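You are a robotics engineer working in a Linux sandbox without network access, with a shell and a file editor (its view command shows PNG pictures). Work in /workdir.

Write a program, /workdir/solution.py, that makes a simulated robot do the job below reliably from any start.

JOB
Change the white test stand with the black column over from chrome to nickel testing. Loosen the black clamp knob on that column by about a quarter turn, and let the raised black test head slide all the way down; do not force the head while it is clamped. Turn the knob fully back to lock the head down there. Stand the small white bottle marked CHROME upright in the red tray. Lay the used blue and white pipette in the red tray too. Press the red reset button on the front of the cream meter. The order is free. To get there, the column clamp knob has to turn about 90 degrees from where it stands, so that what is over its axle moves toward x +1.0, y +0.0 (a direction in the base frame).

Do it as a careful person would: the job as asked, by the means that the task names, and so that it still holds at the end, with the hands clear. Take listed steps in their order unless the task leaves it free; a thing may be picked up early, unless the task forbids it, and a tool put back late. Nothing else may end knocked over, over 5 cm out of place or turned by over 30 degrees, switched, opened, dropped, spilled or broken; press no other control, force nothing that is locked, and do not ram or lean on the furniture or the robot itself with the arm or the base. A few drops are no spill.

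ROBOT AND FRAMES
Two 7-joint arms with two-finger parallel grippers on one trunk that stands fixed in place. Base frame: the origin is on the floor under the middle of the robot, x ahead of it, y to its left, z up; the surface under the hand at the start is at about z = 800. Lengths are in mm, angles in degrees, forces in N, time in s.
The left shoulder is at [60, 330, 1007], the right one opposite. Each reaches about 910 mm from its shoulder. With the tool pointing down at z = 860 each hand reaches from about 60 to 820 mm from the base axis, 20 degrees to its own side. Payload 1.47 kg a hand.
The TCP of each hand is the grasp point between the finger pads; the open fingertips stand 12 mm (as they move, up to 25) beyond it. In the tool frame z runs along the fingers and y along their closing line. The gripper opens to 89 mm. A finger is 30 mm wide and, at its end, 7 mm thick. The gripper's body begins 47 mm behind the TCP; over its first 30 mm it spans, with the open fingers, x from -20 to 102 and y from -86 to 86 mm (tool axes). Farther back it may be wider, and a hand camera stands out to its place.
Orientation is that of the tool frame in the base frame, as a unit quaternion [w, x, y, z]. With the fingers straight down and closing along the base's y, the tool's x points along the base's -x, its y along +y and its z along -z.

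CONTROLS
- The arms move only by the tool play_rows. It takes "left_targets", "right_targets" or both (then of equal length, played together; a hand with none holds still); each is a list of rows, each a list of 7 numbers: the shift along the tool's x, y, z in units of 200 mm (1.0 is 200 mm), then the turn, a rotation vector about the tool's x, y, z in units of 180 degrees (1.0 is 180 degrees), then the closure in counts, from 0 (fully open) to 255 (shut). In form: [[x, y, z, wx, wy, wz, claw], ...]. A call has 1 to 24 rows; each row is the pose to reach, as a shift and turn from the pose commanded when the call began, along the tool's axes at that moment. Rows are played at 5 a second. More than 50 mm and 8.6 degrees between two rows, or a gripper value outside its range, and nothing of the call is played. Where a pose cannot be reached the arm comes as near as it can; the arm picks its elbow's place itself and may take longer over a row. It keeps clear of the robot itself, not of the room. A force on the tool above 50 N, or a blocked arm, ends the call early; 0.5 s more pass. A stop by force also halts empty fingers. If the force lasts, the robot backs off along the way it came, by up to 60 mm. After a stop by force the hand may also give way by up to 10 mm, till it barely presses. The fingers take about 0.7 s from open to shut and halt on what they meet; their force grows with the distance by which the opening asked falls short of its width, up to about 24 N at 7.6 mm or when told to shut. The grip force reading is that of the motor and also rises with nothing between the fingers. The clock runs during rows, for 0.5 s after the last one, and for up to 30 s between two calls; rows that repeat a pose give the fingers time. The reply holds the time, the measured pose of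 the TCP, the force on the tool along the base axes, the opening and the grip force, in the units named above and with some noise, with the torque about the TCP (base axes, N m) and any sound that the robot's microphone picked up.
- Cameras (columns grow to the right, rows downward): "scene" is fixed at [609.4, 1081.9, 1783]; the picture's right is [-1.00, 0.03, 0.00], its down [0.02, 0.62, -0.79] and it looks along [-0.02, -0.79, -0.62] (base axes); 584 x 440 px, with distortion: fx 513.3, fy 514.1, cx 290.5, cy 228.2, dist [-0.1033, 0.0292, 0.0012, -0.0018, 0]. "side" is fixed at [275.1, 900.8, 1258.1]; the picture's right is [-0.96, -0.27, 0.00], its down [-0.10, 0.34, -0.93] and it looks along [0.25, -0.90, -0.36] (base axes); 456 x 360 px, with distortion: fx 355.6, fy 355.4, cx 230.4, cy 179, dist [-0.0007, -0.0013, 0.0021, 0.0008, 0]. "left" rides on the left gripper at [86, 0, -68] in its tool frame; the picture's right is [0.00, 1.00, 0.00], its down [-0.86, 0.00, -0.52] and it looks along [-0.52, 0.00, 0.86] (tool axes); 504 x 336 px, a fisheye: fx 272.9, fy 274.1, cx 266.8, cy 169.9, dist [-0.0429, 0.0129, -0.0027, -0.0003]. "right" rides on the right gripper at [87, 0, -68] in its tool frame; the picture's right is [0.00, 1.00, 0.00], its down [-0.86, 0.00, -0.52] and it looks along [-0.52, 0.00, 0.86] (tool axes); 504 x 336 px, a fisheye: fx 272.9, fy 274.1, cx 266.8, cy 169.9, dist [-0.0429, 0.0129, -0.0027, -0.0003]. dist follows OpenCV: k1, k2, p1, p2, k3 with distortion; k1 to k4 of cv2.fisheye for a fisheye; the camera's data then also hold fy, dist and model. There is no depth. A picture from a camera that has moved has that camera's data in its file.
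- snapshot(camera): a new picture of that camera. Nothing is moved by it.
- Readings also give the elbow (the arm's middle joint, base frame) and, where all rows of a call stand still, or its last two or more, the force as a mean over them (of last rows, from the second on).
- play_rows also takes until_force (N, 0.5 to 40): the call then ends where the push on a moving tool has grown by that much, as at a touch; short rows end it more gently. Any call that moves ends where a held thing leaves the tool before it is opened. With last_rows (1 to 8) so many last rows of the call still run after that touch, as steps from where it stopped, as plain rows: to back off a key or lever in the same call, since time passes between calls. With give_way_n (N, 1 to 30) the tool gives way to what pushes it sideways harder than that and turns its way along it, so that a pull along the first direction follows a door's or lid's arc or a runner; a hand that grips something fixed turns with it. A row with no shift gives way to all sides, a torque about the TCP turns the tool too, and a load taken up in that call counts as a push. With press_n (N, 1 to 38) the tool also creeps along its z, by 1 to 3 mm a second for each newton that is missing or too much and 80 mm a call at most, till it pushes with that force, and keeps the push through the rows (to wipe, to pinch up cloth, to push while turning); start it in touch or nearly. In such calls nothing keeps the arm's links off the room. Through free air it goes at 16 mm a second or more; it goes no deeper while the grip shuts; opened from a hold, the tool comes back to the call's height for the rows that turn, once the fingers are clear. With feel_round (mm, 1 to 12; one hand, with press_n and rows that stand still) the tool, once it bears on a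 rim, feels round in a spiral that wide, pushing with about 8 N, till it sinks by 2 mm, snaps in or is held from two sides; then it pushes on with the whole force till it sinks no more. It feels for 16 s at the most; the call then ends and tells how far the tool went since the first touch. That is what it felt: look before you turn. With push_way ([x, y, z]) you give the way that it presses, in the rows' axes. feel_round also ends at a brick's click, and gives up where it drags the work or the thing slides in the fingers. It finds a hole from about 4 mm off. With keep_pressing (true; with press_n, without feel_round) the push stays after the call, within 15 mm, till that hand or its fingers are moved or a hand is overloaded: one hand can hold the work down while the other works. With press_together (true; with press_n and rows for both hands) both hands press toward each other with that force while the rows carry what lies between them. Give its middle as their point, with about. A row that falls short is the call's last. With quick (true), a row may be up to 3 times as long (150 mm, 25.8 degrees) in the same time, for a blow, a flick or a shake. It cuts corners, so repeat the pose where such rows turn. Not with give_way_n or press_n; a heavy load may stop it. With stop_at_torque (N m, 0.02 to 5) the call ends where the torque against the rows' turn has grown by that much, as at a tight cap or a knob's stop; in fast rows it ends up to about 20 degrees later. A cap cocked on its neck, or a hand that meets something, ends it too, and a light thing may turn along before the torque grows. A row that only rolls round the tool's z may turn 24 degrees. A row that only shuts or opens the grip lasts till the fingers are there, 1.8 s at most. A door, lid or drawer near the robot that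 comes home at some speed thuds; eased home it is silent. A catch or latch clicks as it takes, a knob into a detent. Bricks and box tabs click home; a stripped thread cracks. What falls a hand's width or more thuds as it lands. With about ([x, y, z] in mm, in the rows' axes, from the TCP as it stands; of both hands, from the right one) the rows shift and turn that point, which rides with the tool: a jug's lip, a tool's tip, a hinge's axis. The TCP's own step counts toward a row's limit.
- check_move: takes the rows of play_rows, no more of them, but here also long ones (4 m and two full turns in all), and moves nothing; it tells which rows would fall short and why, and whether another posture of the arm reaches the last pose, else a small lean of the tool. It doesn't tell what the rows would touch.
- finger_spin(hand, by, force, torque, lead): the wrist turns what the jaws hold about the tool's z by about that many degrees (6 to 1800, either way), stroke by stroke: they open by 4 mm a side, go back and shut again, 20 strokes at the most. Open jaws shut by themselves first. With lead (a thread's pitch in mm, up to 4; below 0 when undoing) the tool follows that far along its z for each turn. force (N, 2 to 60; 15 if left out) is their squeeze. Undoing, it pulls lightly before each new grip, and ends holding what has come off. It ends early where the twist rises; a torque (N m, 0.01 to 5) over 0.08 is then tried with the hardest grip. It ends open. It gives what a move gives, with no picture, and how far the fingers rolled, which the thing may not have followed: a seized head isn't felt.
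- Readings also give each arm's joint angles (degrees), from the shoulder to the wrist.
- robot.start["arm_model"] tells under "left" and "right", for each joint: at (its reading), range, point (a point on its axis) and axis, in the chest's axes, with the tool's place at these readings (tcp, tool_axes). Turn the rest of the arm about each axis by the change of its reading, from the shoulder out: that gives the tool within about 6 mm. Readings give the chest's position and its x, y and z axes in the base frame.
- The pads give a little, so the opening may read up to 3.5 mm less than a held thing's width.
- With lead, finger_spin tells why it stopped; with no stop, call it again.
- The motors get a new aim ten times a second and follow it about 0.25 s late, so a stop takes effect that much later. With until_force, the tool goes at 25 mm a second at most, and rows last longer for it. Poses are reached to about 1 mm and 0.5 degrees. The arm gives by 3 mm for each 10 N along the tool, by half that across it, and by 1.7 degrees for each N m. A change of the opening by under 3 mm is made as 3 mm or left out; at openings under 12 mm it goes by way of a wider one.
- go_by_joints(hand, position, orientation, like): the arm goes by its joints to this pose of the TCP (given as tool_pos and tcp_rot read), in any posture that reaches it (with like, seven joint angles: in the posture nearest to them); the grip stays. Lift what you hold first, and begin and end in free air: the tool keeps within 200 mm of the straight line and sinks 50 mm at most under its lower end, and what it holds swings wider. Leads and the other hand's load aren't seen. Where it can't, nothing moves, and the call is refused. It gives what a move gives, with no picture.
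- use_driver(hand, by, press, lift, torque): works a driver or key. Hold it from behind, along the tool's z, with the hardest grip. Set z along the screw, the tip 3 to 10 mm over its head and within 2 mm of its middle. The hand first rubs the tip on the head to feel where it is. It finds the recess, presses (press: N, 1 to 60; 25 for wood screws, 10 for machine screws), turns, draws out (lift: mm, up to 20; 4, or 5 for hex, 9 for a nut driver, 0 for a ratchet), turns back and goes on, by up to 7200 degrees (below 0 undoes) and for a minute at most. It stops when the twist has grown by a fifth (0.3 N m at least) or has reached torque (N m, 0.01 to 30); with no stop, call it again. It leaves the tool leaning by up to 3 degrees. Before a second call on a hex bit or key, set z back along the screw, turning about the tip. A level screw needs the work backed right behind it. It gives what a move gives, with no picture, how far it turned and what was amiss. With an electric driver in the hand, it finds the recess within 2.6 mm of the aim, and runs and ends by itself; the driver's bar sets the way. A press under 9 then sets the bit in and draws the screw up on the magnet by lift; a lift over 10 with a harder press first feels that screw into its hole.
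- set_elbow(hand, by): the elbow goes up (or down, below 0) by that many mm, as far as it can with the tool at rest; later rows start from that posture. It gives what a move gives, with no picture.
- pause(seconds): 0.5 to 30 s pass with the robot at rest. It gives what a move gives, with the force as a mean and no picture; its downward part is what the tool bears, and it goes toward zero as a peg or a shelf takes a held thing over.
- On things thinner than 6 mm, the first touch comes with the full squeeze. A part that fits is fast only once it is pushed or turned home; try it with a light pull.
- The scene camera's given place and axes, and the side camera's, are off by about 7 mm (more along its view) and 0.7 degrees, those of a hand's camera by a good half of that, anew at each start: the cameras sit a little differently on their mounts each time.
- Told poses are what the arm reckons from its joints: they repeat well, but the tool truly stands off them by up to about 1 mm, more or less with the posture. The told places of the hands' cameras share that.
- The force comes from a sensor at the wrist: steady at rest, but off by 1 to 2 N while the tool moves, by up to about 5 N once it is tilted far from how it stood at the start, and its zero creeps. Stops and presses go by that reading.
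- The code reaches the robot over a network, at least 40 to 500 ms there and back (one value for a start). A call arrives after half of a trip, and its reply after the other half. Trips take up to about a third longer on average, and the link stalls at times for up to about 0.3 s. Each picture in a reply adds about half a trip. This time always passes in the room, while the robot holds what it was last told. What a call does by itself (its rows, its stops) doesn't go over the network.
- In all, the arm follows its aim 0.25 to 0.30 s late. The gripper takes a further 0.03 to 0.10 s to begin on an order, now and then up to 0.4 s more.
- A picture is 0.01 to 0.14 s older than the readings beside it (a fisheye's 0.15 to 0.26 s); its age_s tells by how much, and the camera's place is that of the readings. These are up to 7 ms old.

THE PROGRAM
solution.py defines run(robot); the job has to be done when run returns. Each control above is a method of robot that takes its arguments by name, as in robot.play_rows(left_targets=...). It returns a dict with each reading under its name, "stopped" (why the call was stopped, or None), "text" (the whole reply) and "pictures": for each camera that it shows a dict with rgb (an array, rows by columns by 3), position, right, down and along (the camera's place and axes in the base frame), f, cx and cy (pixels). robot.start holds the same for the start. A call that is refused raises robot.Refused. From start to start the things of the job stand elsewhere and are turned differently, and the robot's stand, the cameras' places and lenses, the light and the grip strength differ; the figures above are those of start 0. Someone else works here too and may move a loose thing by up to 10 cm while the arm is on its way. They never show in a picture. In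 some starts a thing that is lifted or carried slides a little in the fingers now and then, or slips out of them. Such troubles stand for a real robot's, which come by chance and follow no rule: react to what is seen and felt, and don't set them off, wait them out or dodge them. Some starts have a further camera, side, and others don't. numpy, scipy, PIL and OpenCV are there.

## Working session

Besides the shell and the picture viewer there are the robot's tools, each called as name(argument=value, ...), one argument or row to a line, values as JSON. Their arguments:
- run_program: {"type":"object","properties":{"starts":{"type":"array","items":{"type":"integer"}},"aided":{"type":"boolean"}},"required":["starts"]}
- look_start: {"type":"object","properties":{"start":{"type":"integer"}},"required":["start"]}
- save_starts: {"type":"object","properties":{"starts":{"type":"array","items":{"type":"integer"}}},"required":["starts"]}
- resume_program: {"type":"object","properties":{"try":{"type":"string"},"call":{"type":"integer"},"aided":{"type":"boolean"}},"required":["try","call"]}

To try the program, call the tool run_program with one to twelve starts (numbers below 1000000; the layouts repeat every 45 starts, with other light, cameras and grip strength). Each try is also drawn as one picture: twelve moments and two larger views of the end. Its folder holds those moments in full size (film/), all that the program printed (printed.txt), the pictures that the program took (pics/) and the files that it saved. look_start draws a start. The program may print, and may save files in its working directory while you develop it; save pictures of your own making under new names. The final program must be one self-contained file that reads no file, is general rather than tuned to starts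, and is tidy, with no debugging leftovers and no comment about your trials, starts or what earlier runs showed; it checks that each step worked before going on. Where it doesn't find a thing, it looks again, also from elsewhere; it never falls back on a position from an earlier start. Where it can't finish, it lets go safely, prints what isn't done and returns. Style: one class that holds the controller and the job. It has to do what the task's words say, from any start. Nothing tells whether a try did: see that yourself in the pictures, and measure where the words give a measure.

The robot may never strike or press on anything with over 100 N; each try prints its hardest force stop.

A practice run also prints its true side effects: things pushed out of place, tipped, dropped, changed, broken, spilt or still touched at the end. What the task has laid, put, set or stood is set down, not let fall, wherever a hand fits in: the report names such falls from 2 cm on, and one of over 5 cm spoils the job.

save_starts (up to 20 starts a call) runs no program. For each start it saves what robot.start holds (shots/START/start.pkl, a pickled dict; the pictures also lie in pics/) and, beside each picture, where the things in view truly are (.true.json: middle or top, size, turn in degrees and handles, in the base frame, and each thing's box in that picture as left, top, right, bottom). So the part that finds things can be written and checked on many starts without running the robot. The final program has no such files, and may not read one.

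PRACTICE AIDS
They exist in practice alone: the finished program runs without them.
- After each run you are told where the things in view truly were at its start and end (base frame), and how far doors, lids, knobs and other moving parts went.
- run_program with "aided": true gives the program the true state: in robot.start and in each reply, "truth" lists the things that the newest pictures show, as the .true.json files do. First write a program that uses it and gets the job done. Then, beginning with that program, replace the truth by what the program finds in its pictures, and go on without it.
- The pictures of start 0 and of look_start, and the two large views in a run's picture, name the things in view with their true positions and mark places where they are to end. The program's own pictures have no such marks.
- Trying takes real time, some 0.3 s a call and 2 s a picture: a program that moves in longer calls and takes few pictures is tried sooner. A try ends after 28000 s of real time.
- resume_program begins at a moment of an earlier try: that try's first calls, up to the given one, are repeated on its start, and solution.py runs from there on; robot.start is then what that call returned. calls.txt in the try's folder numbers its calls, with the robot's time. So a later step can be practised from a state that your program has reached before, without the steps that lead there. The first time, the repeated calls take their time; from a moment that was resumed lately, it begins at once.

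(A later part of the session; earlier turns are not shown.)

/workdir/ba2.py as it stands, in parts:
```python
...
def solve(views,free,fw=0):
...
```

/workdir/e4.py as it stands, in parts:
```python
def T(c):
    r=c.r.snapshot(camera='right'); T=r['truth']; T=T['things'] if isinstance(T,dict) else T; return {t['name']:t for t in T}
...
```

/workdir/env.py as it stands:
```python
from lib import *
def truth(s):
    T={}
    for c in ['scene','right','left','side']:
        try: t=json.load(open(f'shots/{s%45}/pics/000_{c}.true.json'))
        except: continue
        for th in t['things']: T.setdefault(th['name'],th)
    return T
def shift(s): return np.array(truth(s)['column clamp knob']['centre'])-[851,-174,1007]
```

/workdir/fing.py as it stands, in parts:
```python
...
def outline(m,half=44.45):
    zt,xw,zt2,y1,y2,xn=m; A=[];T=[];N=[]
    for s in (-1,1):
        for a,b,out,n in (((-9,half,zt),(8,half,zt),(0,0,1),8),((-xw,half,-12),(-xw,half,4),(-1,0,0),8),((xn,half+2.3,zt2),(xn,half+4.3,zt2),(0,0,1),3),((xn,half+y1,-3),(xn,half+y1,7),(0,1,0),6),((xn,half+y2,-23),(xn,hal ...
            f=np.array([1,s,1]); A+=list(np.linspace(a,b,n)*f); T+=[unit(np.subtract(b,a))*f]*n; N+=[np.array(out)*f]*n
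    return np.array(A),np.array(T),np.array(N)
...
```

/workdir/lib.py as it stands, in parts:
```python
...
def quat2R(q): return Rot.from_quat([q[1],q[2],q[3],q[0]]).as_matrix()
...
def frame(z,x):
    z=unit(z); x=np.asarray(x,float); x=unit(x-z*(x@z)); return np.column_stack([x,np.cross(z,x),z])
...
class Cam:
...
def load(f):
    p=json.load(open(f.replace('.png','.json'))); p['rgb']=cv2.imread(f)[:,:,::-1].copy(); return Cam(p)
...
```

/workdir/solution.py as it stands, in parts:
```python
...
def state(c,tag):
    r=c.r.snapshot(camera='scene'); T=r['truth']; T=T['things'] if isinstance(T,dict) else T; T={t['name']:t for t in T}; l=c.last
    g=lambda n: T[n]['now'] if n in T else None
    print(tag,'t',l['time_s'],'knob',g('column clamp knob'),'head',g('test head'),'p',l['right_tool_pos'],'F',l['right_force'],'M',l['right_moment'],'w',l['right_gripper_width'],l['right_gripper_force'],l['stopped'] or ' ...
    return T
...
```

View /workdir/v/m1.png

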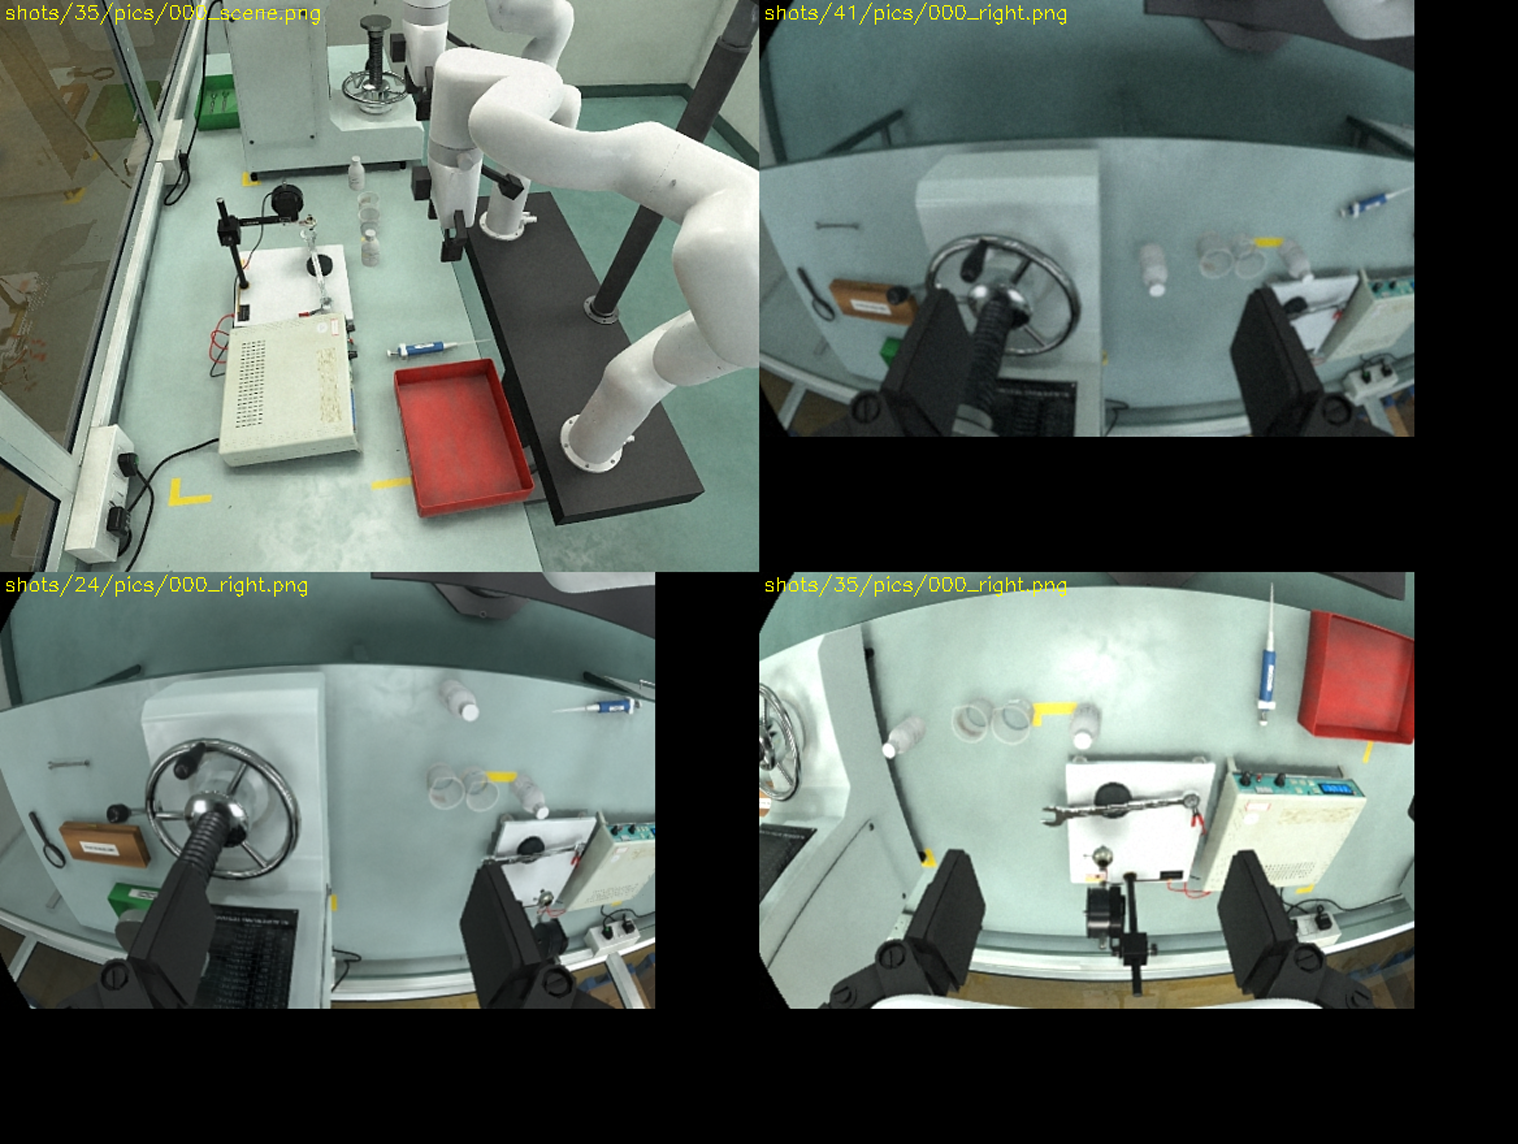

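```bash
cd /workdir && cat > t1.py <<'E'
from env import *
np.set_printoptions(precision=2)
for s in (0,4,9):
    D=pickle.load(open(f'runs/005_start{s}/cal.pkl','rb'))
    for h in ('right','left'):
        X=[]
        for n,(p,R),pic in D:
            if n!=h: continue
            c=Cam(pic); X.append(np.r_[R.T@(c.pos-p),np.degrees(Rot.from_matrix(CAM_R.T@R.T@c.R).as_rotvec())])
        X=np.array(X); print(s,h,len(X),X.mean(0),X.std(0))
for s in range(0,45,4):
    st=pickle.load(open(f'shots/{s}/start.pkl','rb'))
    for h in ('right','left'):
        c=Cam(st['pictures'][h]); p=np.array(st[h+'_tool_pos']); R=quat2R(st[h+'_tcp_rot'])
        print(s,h,R.T@(c.pos-p),np.degrees(Rot.from_matrix(CAM_R.T@R.T@c.R).as_rotvec()),st[h+'_tcp_rot'],c.K[0,0],c.K[0,2],c.K[1,2],c.rgb.shape)
E
python3 t1.py; cat ba2.py; cat e2.py
```

```text
0 right 12 [ 86.08  -0.25 -68.9   -0.02  -0.02  -0.05] [0.37 0.69 0.19 0.06 0.04 0.07]
0 left 12 [ 85.12   1.23 -69.14  -0.01  -0.05  -0.06] [1.12 1.32 0.41 0.05 0.05 0.03]
4 right 12 [ 86.15   0.34 -68.81  -0.01  -0.1   -0.  ] [0.54 0.6  0.21 0.11 0.04 0.04]
4 left 12 [ 86.66   1.77 -69.29   0.03  -0.09  -0.03] [1.54 0.55 0.3  0.07 0.04 0.06]
9 right 12 [ 86.48  -0.39 -68.77  -0.02  -0.02  -0.03] [0.61 0.34 0.24 0.02 0.05 0.06]
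9 left 12 [ 85.18   0.   -68.82  -0.01  -0.01  -0.01] [0.6  1.25 0.38 0.05 0.05 0.04]
0 right [ 85.7  -0.7 -69. ] [-0.05 -0.07  0.01] [0.0, 0.0, 1.0, 0.0] 272.9 266.8 169.9 (336, 504, 3)
0 left [ 84.4   1.6 -69. ] [ 0.   -0.08 -0.06] [0.0, 0.0, 1.0, 0.0] 272.9 266.8 169.9 (336, 504, 3)
4 right [ 85.9   0.2 -68.8] [ 0.02 -0.12 -0.03] [0.0, 0.0, 1.0, 0.0] 272.9 266.8 169.9 (336, 504, 3)
4 left [ 86.7   2.6 -69.2] [ 0.04 -0.16  0.01] [0.0, 0.0, 1.0, 0.0] 272.9 266.8 169.9 (336, 504, 3)
8 right [ 87.3    0.04 -68.5 ] [-0.1  -0.07 -0.06] [0.0, 0.0, 1.0, 0.001] 272.9 266.8 169.9 (336, 504, 3)
8 left [ 87.4  -1.5 -68.8] [-0.12 -0.07  0.01] [0.0, 0.0, 1.0, 0.0] 272.9 266.8 169.9 (336, 504, 3)
12 right [ 87.4   0.  -68.8] [ 0.   -0.11  0.02] [0.0, 0.0, 1.0, 0.0] 272.9 266.8 169.9 (336, 504, 3)
12 left [ 87.16  -2.7  -69.47] [ 0.03 -0.11 -0.  ] [0.001, 0.0, 1.0, 0.0] 272.9 266.8 169.9 (336, 504, 3)
16 right [ 85.76  -0.4  -68.67] [ 0.04 -0.09  0.05] [0.001, 0.0, 1.0, 0.0] 272.9 266.8 169.9 (336, 504, 3)
16 left [ 84.84   1.3  -68.93] [ 0.01 -0.13 -0.  ] [-0.001, 0.002, 1.0, 0.001] 272.9 266.8 169.9 (336, 504, 3)
20 right [ 87.1    0.57 -68.9 ] [-0.01 -0.03 -0.01] [0.0, -0.001, 1.0, 0.0] 272.9 266.8 169.9 (336, 504, 3)
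20 left [ 88.3   -1.68 -69.2 ] [-0.02  0.09 -0.05] [0.0, 0.001, 1.0, 0.0] 272.9 266.8 169.9 (336, 504, 3)
24 right [ 87.34  -0.46 -68.83] [ 0.05 -0.07 -0.01] [-0.001, 0.0, 1.0, 0.001] 272.9 266.8 169.9 (336, 504, 3)
24 left [ 86.07  -1.88 -69.08] [ 0.01 -0.12  0.06] [0.001, -0.002, 1.0, 0.002] 272.9 266.8 169.9 (336, 504, 3)
28 right [ 86.9  -0.7 -68.7] [-0.07 -0.06  0.08] [0.0, 0.0, 1.0, 0.0] 272.9 266.8 169.9 (336, 504, 3)
28 left [ 84.56  -0.4  -69.17] [ 0.02 -0.04  0.03] [0.001, 0.0, 1.0, 0.0] 272.9 266.8 169.9 (336, 504, 3)
32 right [ 84.37  -0.34 -66.37] [ 0.04  0.1  -0.02] [0.001, 0.001, 1.0, 0.001] 272.9 266.8 169.9 (336, 504, 3)
32 left [ 85.36   2.06 -69.08] [-0.01  0.12  0.01] [0.001, 0.0, 1.0, -0.001] 272.9 266.8 169.9 (336, 504, 3)
36 right [ 87.    -0.77 -68.4 ] [ 0.03 -0.03 -0.05] [0.0, 0.001, 1.0, 0.0] 272.9 266.8 169.9 (336, 504, 3)
36 left [ 85.84  -1.5  -68.63] [-0.04 -0.05 -0.06] [-0.001, 0.0, 1.0, 0.0] 272.9 266.8 169.9 (336, 504, 3)
40 right [ 86.9   0.8 -68.7] [-0.03 -0.09  0.02] [0.0, 0.0, 1.0, 0.0] 272.9 266.8 169.9 (336, 504, 3)
40 left [ 89.04  -0.2  -69.02] [-0.07 -0.08  0.06] [-0.001, 0.0, 1.0, 0.0] 272.9 266.8 169.9 (336, 504, 3)
44 right [ 85.76   0.74 -68.67] [-0.06  0.01 -0.01] [0.001, 0.0, 1.0, 0.001] 272.9 266.8 169.9 (336, 504, 3)
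44 left [ 87.67   1.32 -68.88] [-0.04  0.06 -0.03] [0.001, 0.001, 1.0, 0.0] 272.9 266.8 169.9 (336, 504, 3)
from lib import *
from fing import *
def solve(views,free,fw=0):
    sift=cv2.SIFT_create(contrastThreshold=0.012); F=[]
    mask=np.full((336,504),255,np.uint8); mask[205:,:185]=0; mask[205:,345:]=0; mask[:,:25]=0
    for _,(p,R),pic in views:
        c=Cam(pic); g=cv2.resize(cv2.cvtColor(c.rgb,cv2.COLOR_RGB2GRAY),None,fx=2,fy=2,interpolation=cv2.INTER_CUBIC)
        k,d=sift.detectAndCompute(g,cv2.resize(mask,None,fx=2,fy=2)); uv=(np.array([x.pt for x in k])-0.25+0.5)/2-0.5
        F.append((c,uv,d,None,p,R))
    t0=np.array([86,0,-68.9]); R0=CAM_R; I=[];J=[];UA=[];UB=[]
    for i in range(len(F)):
        for j in range(i):
            m=cv2.BFMatcher().knnMatch(F[i][2],F[j][2],k=2); m=[(a.queryIdx,a.trainIdx) for a,b in m if a.distance<0.75*b.distance]
            if m and np.linalg.norm(F[i][0].pos-F[j][0].pos)>25:
                for a,b in m: I.append(i);J.append(j);UA.append(F[i][1][a]);UB.append(F[j][1][b])
    I,J,UA,UB=map(np.array,(I,J,UA,UB)); Ps=np.array([f[4] for f in F]); Rs=np.array([f[5] for f in F]); c=Cam(views[0][2]); K0=c.K.copy(); d0=c.d.copy()
    def res(x,keep=None):
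        c.pos=t0+x[:3]; c.R=R0@Rot.from_rotvec(np.radians(x[3:6])).as_matrix(); c.K=K0.copy(); c.K[0,0]*=1+x[6]/100; c.K[1,1]*=1+x[6]/100; c.K[0,2]+=x[7]; c.K[1,2]+=x[8]; c.d=d0+[x[9]/100,0,0,0]
        C=Ps+Rs@c.pos; ra=np.einsum('nij,nj->ni',Rs[I],c.rays(UA)); rb=np.einsum('nij,nj->ni',Rs[J],c.rays(UB)); B=unit(C[J]-C[I]); na=np.cross(B,ra); nb=np.cross(B,rb)
        r=273*np.sum(na*rb,1)/np.sqrt(np.sum(na*na,1)+np.sum(nb*nb,1))
        return r if keep is None else np.r_[r[keep],x[6:]*(0.01 if free else 1000)]
    x=np.zeros(10); keep=np.abs(res(x))<10
    for th in (4,1.5,1.0):
        s=least_squares(res,x,args=(keep,),loss='soft_l1',f_scale=0.4); x=s.x; keep=np.abs(res(x))<th
    cov=np.linalg.inv(s.jac.T@s.jac)*np.var(res(x,keep))
    print(keep.sum(),'%.3f'%np.std(res(x,keep)),np.round(x,2).tolist(),np.round(np.sqrt(np.diag(cov)),2).tolist())
    return c
out={}
for s in (0,4,9):
    D=pickle.load(open(f'runs/005_start{s}/cal.pkl','rb'))
    for h in ('right','left'): out[s,h]=solve([o for o in D if o[0]==h],True)
pickle.dump({k:(c.pos,c.R,c.K,c.d) for k,c in out.items()},open('mounts2.pkl','wb'))
def run(robot):
    c=Ctl(robot); out=[]
    for h,o,sg in (('right','left',1),('left','right',-1)):
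        c.move(o,[250,sg*420,1200],DOWN)
        T=np.array([560,0,850.])
        for yaw,tilt,d in [(0,0,330),(0,20,260),(25,10,280),(50,0,300),(70,-10,280),(25,-10,260),(-25,15,260),(-50,0,300),(-75,-10,280),(-100,-5,300),(-50,20,300),(0,-15,260)]:
            R=rot([0,0,1],yaw)@rot([0,1,0],-tilt)@DOWN
            a=R@CAM_R[:,2]; cam=T-a*d; p=cam-R@CAM_P; p[2]=max(p[2],1030)
            c.move(h,p,R); c.play(h,[c.pose(h)]*2); r=robot.snapshot(camera=h)
            out.append((h,c.pose(h),r['pictures'][h]))
        c.move(h,[400,0,1150],DOWN)
        for cl in (60,120,180,255,0):
            c.grip(h,cl); c.play(h,[c.pose(h)]*2); c.show(h); r=robot.snapshot(camera=h); out.append((h+'_claw%d'%cl,c.pose(h),r['pictures'][h]))
    pickle.dump(out,open('cal.pkl','wb'))
```

```bash
mkdir -p /workdir/src && cd /workdir/src && cat > a_geom.py <<'E'
"""Changes the test stand over from chrome to nickel testing.

Everything is found with the two hand cameras, by fitting the known shapes of
the things to the pictures.  Lengths are in mm and angles in degrees; a pose is
a pair (position, rotation matrix) in the base frame.
"""
from types import SimpleNamespace

import cv2
import numpy as np
from scipy.ndimage import map_coordinates
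from scipy.optimize import least_squares
from scipy.spatial.transform import Rotation

HANDS = ("left", "right")
SIDE = {"left": 1.0, "right": -1.0}
X, Y, Z = np.eye(3)
DOWN = np.diag([-1.0, 1.0, -1.0])
BENCH = 800.0
OPEN = 89.0
CAMERA_PLACE = np.array([86.0, 0.0, -68.9])
CAMERA_AXES = np.array([[0.0, -0.856, -0.517], [1.0, 0.0, 0.0], [0.0, -0.517, 0.856]])
UPRIGHT_POSTURE = [20, -10, 0, 90, 0, 100, -60]


# ---------------------------------------------------------------- geometry

def length(v):
    return np.linalg.norm(v, axis=-1)


def unit(v):
    v = np.asarray(v, float)
    return v / length(v)[..., None]


def turn(axis, degrees):
    """Rotation matrix about a unit axis."""
    return cv2.Rodrigues(np.radians(degrees) * np.asarray(axis, float))[0]


def turn_of(rotation):
    """Rotation vector of a matrix, in degrees."""
    return np.degrees(Rotation.from_matrix(rotation).as_rotvec())


def heading(degrees):
    """Level unit vectors at these azimuths."""
    a = np.radians(degrees)
    return np.stack([np.cos(a), np.sin(a), 0 * a], -1)


def azimuth(v):
    return np.degrees(np.arctan2(v[..., 1], v[..., 0]))


def at_height(point, z):
    return np.array([point[0], point[1], z], float)


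def facing(yaw, pitch=0.0):
    """Tool axes: fingers down, then swung forward by pitch, then turned by yaw.

    The camera is behind the fingers, seen along the yaw direction; a pitch
    above zero brings it under them and a pitch below zero over them."""
    return turn(Z, yaw) @ turn(Y, -pitch) @ DOWN


def shifted(pose, by):
    return pose[0] + by, pose[1]


def between(start, end, step, swing, long_way=False):
    """Evenly spaced poses after start, up to end."""
    spin = turn_of(start[1].T @ end[1])
    if long_way:
        spin = spin - 360 * unit(spin)
    count = int(max(1, np.ceil(length(end[0] - start[0]) / step), np.ceil(length(spin) / swing)))
    return [(start[0] + (end[0] - start[0]) * f, start[1] @ turn(spin, f))
            for f in np.arange(1, count + 1) / count]


def grid(*axes):
    return np.stack(np.meshgrid(*axes, indexing="ij"), -1).reshape(-1, len(axes))


def block(low, high, origin=(0, 0, 0), yaw=0.0, rounding=0.0):
    """An upright obstacle: middle, half sizes, yaw and a radius added in plan."""
    low, high = np.array(low, float), np.array(high, float)
    return np.r_[origin + turn(Z, yaw) @ (low + high) / 2, (high - low) / 2, yaw, rounding]


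def gaps(balls, blocks):
    """Distances between balls (x, y, z, radius) and obstacles."""
    d = balls[:, None, :3] - blocks[:, :3]
    c, s = heading(blocks[:, 6]).T[:2]
    out = np.abs([c * d[..., 0] + s * d[..., 1], c * d[..., 1] - s * d[..., 0], d[..., 2]])
    out -= blocks[:, 3:6].T[:, None]
    level = np.hypot(*np.maximum(out[:2], 0)) + np.minimum(out[:2].max(0), 0) - blocks[:, 7]
    outside = np.hypot(np.maximum(level, 0), np.maximum(out[2], 0))
    return outside + np.minimum(np.maximum(level, out[2]), 0) - balls[:, 3:]


# ---------------------------------------------------------------- arm model

def arm_model(start, hand):
    model = start["arm_model"][hand]
    origin, axes = np.array(start["chest position"]), np.array(start["chest axes"])
    return SimpleNamespace(
        at=np.array(model["at"]), limits=np.array(model["range"]).T + [[8], [-8]],
        points=origin + np.array(model["point"]) @ axes, axes=unit(np.array(model["axis"]) @ axes),
        tcp=origin + np.array(model["tcp"]) @ axes, tool=(np.array(model["tool_axes"]) @ axes).T)


def forward(arm, joints):
    """Tool pose, and a point on each joint's axis with that axis."""
    rotation, shift = np.eye(3), np.zeros(3)
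    points, axes = np.empty((7, 3)), np.empty((7, 3))
    for i, change in enumerate(joints - arm.at):
        points[i], axes[i] = rotation @ arm.points[i] + shift, rotation @ arm.axes[i]
        step = turn(axes[i], change)
        rotation, shift = step @ rotation, step @ (shift - points[i]) + points[i]
    return (rotation @ arm.tcp + shift, rotation @ arm.tool), points, axes


def inverse(arm, pose, joints, rounds=8):
    """Joint angles near the given ones that reach the pose, or None."""
    for _ in range(rounds):
        (place, rotation), points, axes = forward(arm, joints)
        miss = np.r_[pose[0] - place, 200 * cv2.Rodrigues(pose[1] @ rotation.T)[0].ravel()]
        if length(miss) < 1:
            return joints if joints[3] > 27 else None
        jacobian = np.r_[np.cross(axes, place - points).T, 200 * axes.T]
        step = np.degrees(jacobian.T @ np.linalg.solve(jacobian @ jacobian.T + 100 * np.eye(6), miss))
        joints = np.clip(joints + step * min(1, 12 / np.abs(step).max()), *arm.limits)
    return None


def arm_balls(arm, joints, opening, load=()):
    """Balls (x, y, z, radius) that cover the hand, its load and the forearm."""
    (place, rotation), points, axes = forward(arm, joints)
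    half = opening / 2
    hand = np.array(
        [(x, side * y, z, radius) for side in (-1, 1) for x, y, z, radius in (
            (8, half + 4, 13, 8), (-8, half + 4, 13, 8), (0, half + 8, -12, 16), (0, half + 22, -48, 21),
            (0, 30, -72, 28), (0, 22, -110, 38), (-42, 8, -102, 27))]
        + [(0, 0, -150, 40), (0, 0, -195, 42), (0, 0, -247, 45), (88, 0, -70, 24), (60, 0, -100, 14)]
        + list(load), float)
    hand[:, :3] = place + hand[:, :3] @ rotation.T
    wrist, elbow = points[5], points[3]
    back = axes[4] * np.sign(axes[4] @ (elbow - wrist))
    forearm = [(*(wrist + along * back + aside * axes[5]), radius) for along, aside, radius in (
        (0, 0, 46), (0, 58, 44), (60, 60, 42), (120, 45, 42), (180, 5, 46), (260, 0, 50), (340, 0, 55))]
    return np.vstack([hand, forearm, [(*elbow, 75)]])


# ---------------------------------------------------------------- cameras

def project(view, points):
    """Pixels (column, row) of points in a fisheye view."""
    local = (points - view.place) @ view.axes
    aside = np.hypot(local[..., 0], local[..., 1]) + 1e-9
    angle = np.minimum(np.arctan2(aside, local[..., 2]), 1.5)
    radius = angle * np.polyval(view.bend, angle * angle)
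    return view.centre + view.focal * local[..., :2] * (radius / aside)[..., None]


def sight_lines(view, pixels):
    flat = (pixels - view.centre) / view.focal
    angle = radius = length(flat) + 1e-9
    for _ in range(8):
        angle = radius / np.polyval(view.bend, angle * angle)
    local = np.concatenate([flat * (np.sin(angle) / radius)[..., None], np.cos(angle)[..., None]], -1)
    return local @ view.axes.T


def sample(image, pixels):
    """Image values at pixels; not a number outside the picture."""
    return map_coordinates(image, [pixels[..., 1], pixels[..., 0]], order=1, cval=np.nan)

E
cat > /workdir/t2.py <<'E'
exec(open('src/a_geom.py').read())
import pickle,time
np.set_printoptions(precision=1,suppress=True,linewidth=150)
st=pickle.load(open('shots/0/start.pkl','rb'))
def cam_pose(cam,R): return np.array(cam,float)-R@CAMERA_PLACE,R
for h in HANDS:
    A=arm_model(st,h); s=SIDE[h]
    for name,pose in [('park',(np.array([200,s*420,1150.]),facing(s*90))),('park',(np.array([150,s*480,1150.]),facing(s*90))),('park',(np.array([230,s*400,1150.]),facing(s*0))),('ready',(np.array([380,s*200,1120.]),facing(s*90))),('over',cam_pose([480,s*330,1200],facing(180,-31))),('over',cam_pose([480,s*60,1200],facing(180,-31))),('fw',(np.array([330,s*350,1150.]),facing(0))),('fw',(np.array([330,s*50,1150.]),facing(0)))]:
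        t=time.time(); q=inverse(A,pose,np.array(UPRIGHT_POSTURE,float),80); print(h,name,pose[0],q,'%.3f'%(time.time()-t))
E
cd /workdir && python3 t2.py
```

```text
left park [ 200.  420. 1150.] [ 14.6 -61.2 -16.1 126.1 -15.3 113.3 -89.5] 0.003
left park [ 150.  480. 1150.] [ 13.5 -67.6 -21.6 124.  -23.2 120.  -97.1] 0.002
left park [ 230.  400. 1150.] [  35.7  -61.7  -20.4  124.5  -19.7  114.3 -162.7] 0.003
left ready [ 380.  200. 1120.] [ 21.8 -24.6   0.2 115.6   0.1  89.  -68. ] 0.001
left over [ 441.8  330.  1096.6] [ -2.4 -43.    1.8 143.8   2.2  48.2  -1.7] 0.002
left over [ 441.8   60.  1096.6] [  6.8 -24.1  30.9 126.1  -8.3  50.1  42.1] 0.003
left fw [ 330.  350. 1150.] [  32.4  -41.1  -20.6  118.4  -13.6  100.5 -166. ] 0.003
left fw [ 330.   50. 1150.] [  39.1  -15.2    5.6  102.5    1.5   92.7 -135.4] 0.002
right park [ 200. -420. 1150.] [ 14.6 -61.1 -16.1 126.1 -15.3 113.3 -89.5] 0.002
right park [ 150. -480. 1150.] [ 13.5 -67.6 -21.6 123.9 -23.2 120.  -97.1] 0.002
right park [ 230. -400. 1150.] [  35.6  -61.6  -20.4  124.5  -19.7  114.3 -162.7] 0.003
right ready [ 380. -200. 1120.] [ 21.8 -24.6   0.2 115.6   0.1  89.  -68. ] 0.001
right over [ 441.8 -330.  1096.6] [ -2.4 -43.    1.8 143.8   2.2  48.2  -1.7] 0.002
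right over [ 441.8  -60.  1096.6] [  6.8 -24.1  30.9 126.1  -8.3  50.1  42.1] 0.003
right fw [ 330. -350. 1150.] [  32.4  -41.1  -20.6  118.4  -13.6  100.5 -166. ] 0.003
right fw [ 330.  -50. 1150.] [  39.1  -15.2    5.6  102.4    1.5   92.7 -135.4] 0.002
```

```bash
cd /workdir/src && cat > b_calib.py <<'E'
def aiming(camera, direction, roll=0.0):
    """Tool pose that has the camera at this place, looking this way."""
    direction = unit(direction)
    slope = np.degrees(np.arccos(-direction[2]))
    rotation = turn(direction, roll) @ facing(azimuth(direction), slope - 31.1)
    return camera - rotation @ CAMERA_PLACE, rotation


def measure_mount(views):
    """Place and axes of a hand camera in the tool frame, from the open fingers' outline."""
    half = 44.45
    strokes = (((-9, half, 10.17), (8, half, 10.17), Z, 8),
               ((-14.13, half, -12), (-14.13, half, 4), -X, 8),
               ((15, half + 2.3, 10.45), (15, half + 4.3, 10.45), Z, 3),
               ((15, half + 7.79, -3), (15, half + 7.79, 7), Y, 6),
               ((15, half + 8.7, -23), (15, half + 8.7, -9), Y, 7))
    points, along, outward = np.array(
        [np.array([point, unit(np.subtract(end, start)), out]) * (1, side, 1) for side in (-1, 1)
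         for start, end, out, count in strokes for point in np.linspace(start, end, count)]).swapaxes(0, 1)
    grey = np.mean([view.rgb.mean(2) for view in views], 0)

    def camera(x):
        return SimpleNamespace(**{**vars(views[0]), "place": CAMERA_PLACE + x[:3],
                                  "axes": CAMERA_AXES @ turn(x[3:6], 1)})

    def normals(view):
        pixels = project(view, points)
        across = unit(project(view, points + 0.1 * along) - pixels)[:, ::-1] * (1, -1)
        sense = np.sum(across * (project(view, points + 0.1 * outward) - pixels), 1, keepdims=True)
        return pixels, across * np.sign(sense)

    nominal = camera(np.zeros(6))
    normal = normals(nominal)[1][::2]
    shifts = grid(*[np.arange(-14, 14.5)] * 3)
    pixels = project(nominal, points[::2] - shifts[:, None])
    smooth = np.log(cv2.GaussianBlur(grey, (0, 0), 1.2) + 10)
    contrast = np.minimum(sample(smooth, pixels + 2 * normal) - sample(smooth, pixels - 2 * normal), 0.6)
    x = np.r_[shifts[np.nansum(contrast, 1).argmax()], 0, 0, 0, 0]
    steps = np.arange(-4, 4.1, 0.25)
    for _ in range(3):
        pixels, normal = normals(camera(x))
        profile = np.nan_to_num(sample(grey, pixels[:, None] + steps[:, None] * normal[:, None]))
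        rise = np.diff(profile)
        rise = np.maximum(rise - 0.3 * rise.max(1, keepdims=True), 0) + 1e-9
        edges = pixels + normal * (rise @ (steps[1:] - 0.125) / rise.sum(1))[:, None]
        clear = profile[:, -1] - profile[:, 0] > 20

        def misses(x):
            apart = np.sum((project(camera(x), points) - edges) * normal, 1) + x[6]
            return np.r_[apart[clear], 1.5 * x[3:6], 0.3 * x[6], 0.01 * x[:3]]

        x = least_squares(misses, x, loss="soft_l1", f_scale=0.3).x
    return camera(x).place, camera(x).axes

E
cat > d_motion.py <<'E'
class Changeover:
    """The controller and the job."""

    def __init__(self, robot):
        self.robot = robot
        self.state = robot.start
        self.arms = {hand: arm_model(robot.start, hand) for hand in HANDS}
        self.closure = {hand: 0 for hand in HANDS}
        self.mounts = {hand: (CAMERA_PLACE, CAMERA_AXES) for hand in HANDS}
        self.obstacles = {"bench": block((200, -1500, 700), (1200, 1500, BENCH))}

    # ------------------------------------------------------------ readings

    def pose(self, hand):
        w, *xyz = self.state[hand + "_tcp_rot"]
        return np.array(self.state[hand + "_tool_pos"]), Rotation.from_quat([*xyz, w]).as_matrix()

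    def joints(self, hand):
        return np.array(self.state[hand + "_joint angles"])

    def force(self, hand):
        return np.array(self.state[hand + "_force"])

    def opening(self, hand):
        return self.state[hand + "_gripper_width"]

    def placed(self, view):
        """The view with its camera's place and axes in the base frame."""
        (place, rotation), (offset, axes) = view.tool, self.mounts[view.hand]
        view.place, view.axes = place + rotation @ offset, rotation @ axes
        return view

    def look(self, hand):
        picture = self.robot.snapshot(camera=hand)["pictures"][hand]
        return self.placed(SimpleNamespace(
            hand=hand, tool=self.pose(hand), opening=self.opening(hand), rgb=picture["rgb"].astype(np.float32),
            focal=np.array([picture["f"], picture["fy"]]), centre=np.array([picture["cx"], picture["cy"]]),
            bend=np.r_[picture["dist"][::-1], 1]))

    # ------------------------------------------------------------ moving

    def play(self, hand, poses, rest=2, **options):
        """Plays the poses in one call, then rests; tells whether it ran to its end."""
        place, rotation = self.pose(hand)
        rows = [np.r_[rotation.T @ (p - place) / 200, turn_of(rotation.T @ r) / 180].tolist()
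                + [self.closure[hand]] for p, r in poses]
        self.state = self.robot.play_rows(**{hand + "_targets": rows + rows[-1:] * rest}, **options)
        return not self.state["stopped"]

    def follow(self, hand, poses, **options):
        for first in range(0, len(poses), 22):
            last = first + 22 >= len(poses)
            if not self.play(hand, poses[first:first + 22], rest=2 * last, **options):
                raise RuntimeError(f"the {hand} hand was {self.state['stopped']}")
            place, rotation = self.pose(hand)
            goal = poses[:first + 22][-1]
            if length(place - goal[0]) > 8 or length(turn_of(rotation.T @ goal[1])) > 3:
                raise RuntimeError(f"the {hand} hand fell short of its pose")

    def move(self, hand, pose, step=30, swing=7.5, **options):
        self.follow(hand, between(self.pose(hand), pose, step, swing), **options)

    def grip(self, hand, opening, **options):
        self.closure[hand] = int(np.clip(round(255 * (1 - opening / OPEN)), 0, 255))
        self.state = self.robot.play_rows(**{hand + "_targets": [[0] * 6 + [self.closure[hand]]] * 3}, **options)

    def plan(self, hand, targets, after=None, opening=OPEN, load=(), ignore=(), enough=0.0):
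        """Works out straight moves through the targets, from the present pose or a plan's end.

        Gives the poses, the last joint angles and the least room to any obstacle,
        or None where a pose is out of reach or the room is less than enough."""
        arm, other = self.arms[hand], HANDS[hand == "left"]
        blocks = [shape for name, shape in self.obstacles.items() if not name.startswith(tuple(ignore))]
        blocks += [block((0, 0, -r), (0, 0, r), ball, rounding=r + 15)
                   for *ball, r in arm_balls(self.arms[other], self.joints(other), OPEN)]
        blocks = np.array(blocks)

        def leg(pose, joints, target, long_way):
            poses, room = between(pose, target, 30, 7.5, long_way), np.inf
            for pose in poses:
                joints = inverse(arm, pose, joints)
                if joints is None:
                    return None
                room = min(room, gaps(arm_balls(arm, joints, opening, load), blocks).min())
                if room < enough:
                    return None
            return SimpleNamespace(poses=poses, joints=joints, room=room)

        whole = SimpleNamespace(poses=[], joints=after.joints if after else self.joints(hand), room=np.inf)
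        pose = after.poses[-1] if after else self.pose(hand)
        for target in targets:
            part = leg(pose, whole.joints, target, False)
            spin = turn_of(target[1] @ pose[1].T)
            if not part and abs(spin[2]) > max(30, 0.8 * length(spin)):
                part = leg(pose, whole.joints, target, True)
            if not part:
                return None
            whole = SimpleNamespace(poses=whole.poses + part.poses, joints=part.joints,
                                    room=min(whole.room, part.room))
            pose = target
        return whole

    def route(self, hand, target, after=None, enough=10.0, **options):
        """A plan for a free way to the target, over whatever stands between."""
        start = after.poses[-1] if after else self.pose(hand)
        for z in (980, 1060, 1140):
            over = [(at_height(place, max(z, place[2])), rotation) for place, rotation in (start, target)]
            middle = at_height((380, (start[0][1] + target[0][1]) / 2), max(z, start[0][2]))
            for via in ([], [(middle, facing(90 * SIDE[hand]))], [(middle, facing(180))]):
                way = self.plan(hand, [over[0], *via, over[1], target], after, enough=enough, **options)
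                if way:
                    return way
        return None

    def travel(self, hand, target, **options):
        way = self.route(hand, target, **options)
        if not way:
            raise RuntimeError(f"the {hand} hand has no free way to {target[0].round()}")
        self.follow(hand, way.poses)

    def park(self, hand):
        self.travel(hand, (np.array([170, 400 * SIDE[hand], 1150]), facing(90 * SIDE[hand])))

E
cat > x_collect.py <<'E'
import pickle, json
np.set_printoptions(precision=1, suppress=True, linewidth=160)
class Dev(Changeover):
    log = []
    tag = ''
    T = {}
    def look(self, hand):
        real = self.robot.snapshot
        outer = self
        class R:
            def snapshot(s, camera):
                r = real(camera=camera); t = r.get('truth')
                if t is not None:
                    t = t['things'] if isinstance(t, dict) else t
                    outer.seen = {x['name']: x for x in t}; outer.T.update(outer.seen)
                return r
        keep, self.robot = self.robot, R()
        self.seen = {}
        v = Changeover.look(self, hand); self.robot = keep
        d = dict(vars(v)); d['rgb'] = v.rgb.astype(np.uint8); d['tag'] = self.tag; d['truth'] = dict(self.T); d['seen'] = list(self.seen); d['joints'] = self.joints(hand)
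        self.log.append(d)
        return v
    def save(self): pickle.dump(self.log, open('views.pkl', 'wb'))
def run(robot):
    c = Dev(robot)
    try:
        c.tag = 'survey'
        c.look('left'); c.look('right')
        over = lambda x, y, z=1200: (np.array([x, y, z]) - facing(180, -31) @ CAMERA_PLACE, facing(180, -31))
        for pose in ((np.array([330., 150, 1180]), facing(10)), over(480, 150), over(480, 420)):
            c.travel('left', pose); c.look('left')
        c.park('left')
        for pose in ((np.array([330., -350, 1180]), facing(-25)), (np.array([330., -50, 1180]), facing(0)), over(480, -60), over(480, -340)):
            c.travel('right', pose); c.look('right')
        K = np.array(c.T['column clamp knob']['centre']); d = K - [851, -174, 1007]
        B = {'plate':((612,-320,800),(875,-80,838)),'spanner':((660,-350,800),(715,-90,865)),'meter':((610,-62,800),(880,224,904)),
           'head':((665,-290,945),(875,-165,1095)),'beak':((510,-475,800),(570,-355,867)),'machine':((355,-870,800),(900,-640,1560))}
        for k, (a, b) in B.items(): c.obstacles[k] = block(a, b, d)
        bottles = [np.array(c.T[n + ' electrolyte bottle']['centre']) for n in ('nickel', 'chrome')]
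        for i, b in enumerate(bottles): c.obstacles['bottle%d' % i] = block((0, 0, -47), (0, 0, 50), b, rounding=22)
        def visit(tag, poses):
            c.tag = tag
            for pose in poses:
                way = c.route('right', pose, enough=8)
                if way:
                    c.follow('right', way.poses); c.look('right'); return True
            print('no way', tag)
        for i, b in enumerate(bottles):
            visit('top%d' % i, [(at_height(b, 985), facing(y)) for y in (-90, -120, -60, -150)])
        for i, b in enumerate(bottles):
            az = c.T[('nickel', 'chrome')[i] + ' electrolyte bottle']['yaw'] - 90 + 25
            for el, dist in ((20, 140), (35, 140), (50, 160)):
                u = np.cos(np.radians(el)) * heading(az) + np.sin(np.radians(el)) * Z
                visit('label%d' % i, [aiming(at_height(b, 836) + dist * u, -u, roll) for roll in (0, 20, -20, 40, -40)])
        p = c.T['pipette']
        visit('pip', [(at_height(p['centre'], 950), facing(p['yaw'] + y)) for y in (0, 180)])
        b = np.array([619, -7, 860.5]) + d; R = facing(0, 32)
        for back, up in ((70, 60), (45, 20)):
            visit('button', [(b - back * X + up * Z - turn(Z, y) @ R @ [-14, 0, 21.5], turn(Z, y) @ R) for y in (0, -15)])
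        c.travel('right', (np.array([400, -200, 1120.]), facing(-90)))
        def kframe(th, lam=10):
            th, lam = np.radians([th, lam]); u = np.array([np.cos(th), 0, -np.sin(th)])
            z = np.cos(lam) * u - np.sin(lam) * Y; x = np.sin(lam) * u + np.cos(lam) * Y
            return np.column_stack([x, np.cross(z, x), z])
        kp = lambda th, back: (K + Y - kframe(th) @ [-7, 0, 11 + back], kframe(th))
        p, R = kp(35, 150); q = Rotation.from_matrix(R).as_quat()
        c.state = robot.go_by_joints(hand='right', position=(p + 60 * Z).tolist(), orientation=q[[3, 0, 1, 2]].tolist(), like=[20, 20, 0, 100, -60, 25, -25])
        print(c.joints('right'))
        c.tag = 'knob'
        for th, back in ((35, 150), (40, 60), (0, 60), (0, 25)):
            c.move('right', kp(th, back), step=20); c.look('right')
        c.move('right', kp(20, 100))
    finally:
        c.save()
E
cd /workdir && cat src/a_geom.py src/b_calib.py src/d_motion.py src/x_collect.py > solution.py && python3 -c "import solution"
```

```text
(no output)
```

run_program(
  starts=[41],
  aided=true,
)

```text
start 41: the program crashed; ended at 22 s after 11 calls; force stops 1, the hardest at 64 N; side effects: none; picture: runs/009_start41/film.png
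truly, at the start (base frame, mm): column clamp knob middle [851.0, -74.0, 1007.0], turned to 0.0 degrees (shut 0.0, open 180.0); test head middle [770.0, -137.0, 1019.0], slid to 90.0 (shut 0.0, open 100.0); chrome electrolyte bottle middle [557.0, -448.0, 847.0], turned 140.0 degrees; reject tray top [445.0, 351.0, 804.0], turned -94.0 degrees; pipette middle [431.0, 39.0, 810.0], turned -72.0 degrees; diamond indenter middle [478.0, -650.0, 1256.0], slid to -0.0 (shut 0.0, open 5.0); anvil middle [478.0, -650.0, 1129.0], slid to -0.0 (shut -30.0, open 35.0); handwheel middle [474.0, -650.0, 1009.0], turned to -0.0 degrees (shut -1350.0, open 1560.0)
truly, at the end (base frame, mm): column clamp knob middle [851.0, -74.0, 1007.0], turned to 0.0 degrees (shut 0.0, open 180.0); test head middle [770.0, -137.0, 1019.0], slid to 90.0 (shut 0.0, open 100.0); chrome electrolyte bottle middle [557.0, -448.0, 847.0], turned 140.0 degrees; reject tray top [445.0, 351.0, 804.0], turned -94.0 degrees; pipette middle [431.0, 39.0, 810.0], turned -72.0 degrees; diamond indenter middle [478.0, -650.0, 1256.0], slid to -0.0 (shut 0.0, open 5.0); anvil middle [478.0, -650.0, 1129.0], slid to -0.0 (shut -30.0, open 35.0); handwheel middle [474.0, -650.0, 1009.0], turned to -0.0 degrees (shut -1350.0, open 1560.0); bottle cap middle [557.0, -448.0, 888.0], turned 140.0 degrees; reject tray middle [445.0, 351.0, 830.0], turned -94.0 degrees
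truly, parts that move: column clamp knob turns from 0 (shut) to 180 (open) degrees: 0 at the start, 0 to 0 on the way, 0 at the end; test head slides from 0 (shut) to 100 (open) mm: 90 at the start, 90 to 90 on the way, 90 at the end; diamond indenter slides from 0 (shut) to 5 (open) mm: -0 at the start, -0 to -0 on the way, -0 at the end; anvil slides from -30 (shut) to 35 (open) mm: -0 at the start, -0 to -0 on the way, -0 at the end; handwheel turns from -1350 (shut) to 1560 (open) degrees: -0 at the start, -0 to -0 on the way, -0 at the end; end point knob turns from -60 (shut) to 60 (open) degrees: 0 at the start, 0 to 0 on the way, 0 at the end; balance knob turns from -120 (shut) to 120 (open) degrees: 0 at the start, 0 to 0 on the way, 0 at the end; right tilt foot turns from 0 (shut) to 95 (open) degrees: -0 at the start, -0 to -0 on the way, -0 at the end
Traceback (most recent call last):
  File "solution.py", line 391, in run
    c.travel('right', pose); c.look('right')
    ~~~~~~~~^^^^^^^^^^^^^^^
  File "solution.py", line 353, in travel
    self.follow(hand, way.poses)
    ~~~~~~~~~~~^^^^^^^^^^^^^^^^^
  File "solution.py", line 288, in follow
    raise RuntimeError(f"the {hand} hand was {self.state['stopped']}")
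RuntimeError: the right hand was stopped in row 22 (right hand): the force on the tool passed its limit at 64 N (the readings are from after the stop); the commanded pose is now the measured one
```

View /workdir/runs/009_start41/film.png

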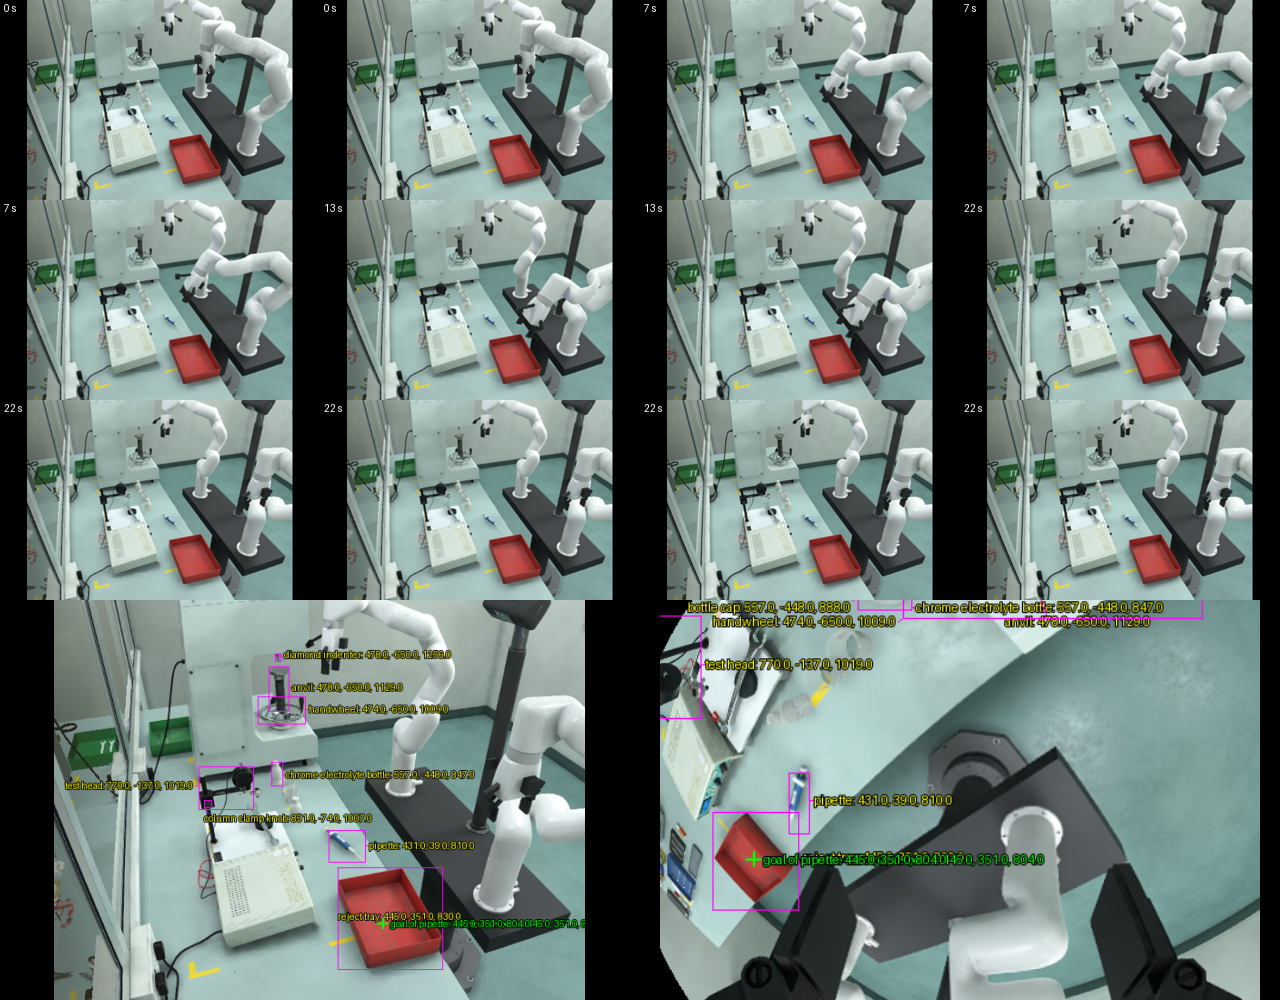

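```bash
cd /workdir && cat runs/009_start41/calls.txt; python3 -c "
import pickle
for s in (20,24,41,2,37):
    st=pickle.load(open(f'shots/{s}/start.pkl','rb')); print(s,st['right_tool_pos'],st['right_joint angles'],st['left_joint angles'])"
```

```text
1 0.1 s snapshot
2 0.2 s snapshot
3 2.2 s play_rows
4 2.4 s snapshot
5 7.5 s play_rows
6 9.1 s play_rows
7 9.1 s snapshot
8 12.6 s play_rows
9 12.7 s snapshot
10 16.7 s play_rows
11 21.9 s play_rows
20 [294.6, -506.5, 1250.6] [-53.0, -24.4, 9.8, 91.6, 4.3, 112.4, 137.5] [78.8, -31.2, -30.4, 92.9, -16.6, 113.8, -134.8]
24 [294.0, -508.4, 1255.6] [-49.7, -23.3, 7.6, 89.9, 3.3, 113.3, 138.5] [54.0, -30.7, -18.1, 111.3, -9.4, 98.1, -142.8]
41 [276.6, -528.0, 1234.4] [-46.9, -25.7, 2.7, 96.1, 1.2, 109.5, 135.9] [75.3, -28.4, -29.6, 94.6, -14.5, 110.0, -136.4]
2 [422.5, -277.1, 1187.9] [92.5, -38.9, -49.2, 95.4, -30.3, 109.5, -140.9] [41.0, -7.5, 5.3, 74.9, 0.8, 112.5, -133.4]
37 [307.6, -89.4, 1242.5] [40.8, -15.7, 2.5, 86.4, 0.7, 109.2, -136.6] [82.3, -28.7, -42.4, 91.7, -20.1, 109.2, -143.2]
```

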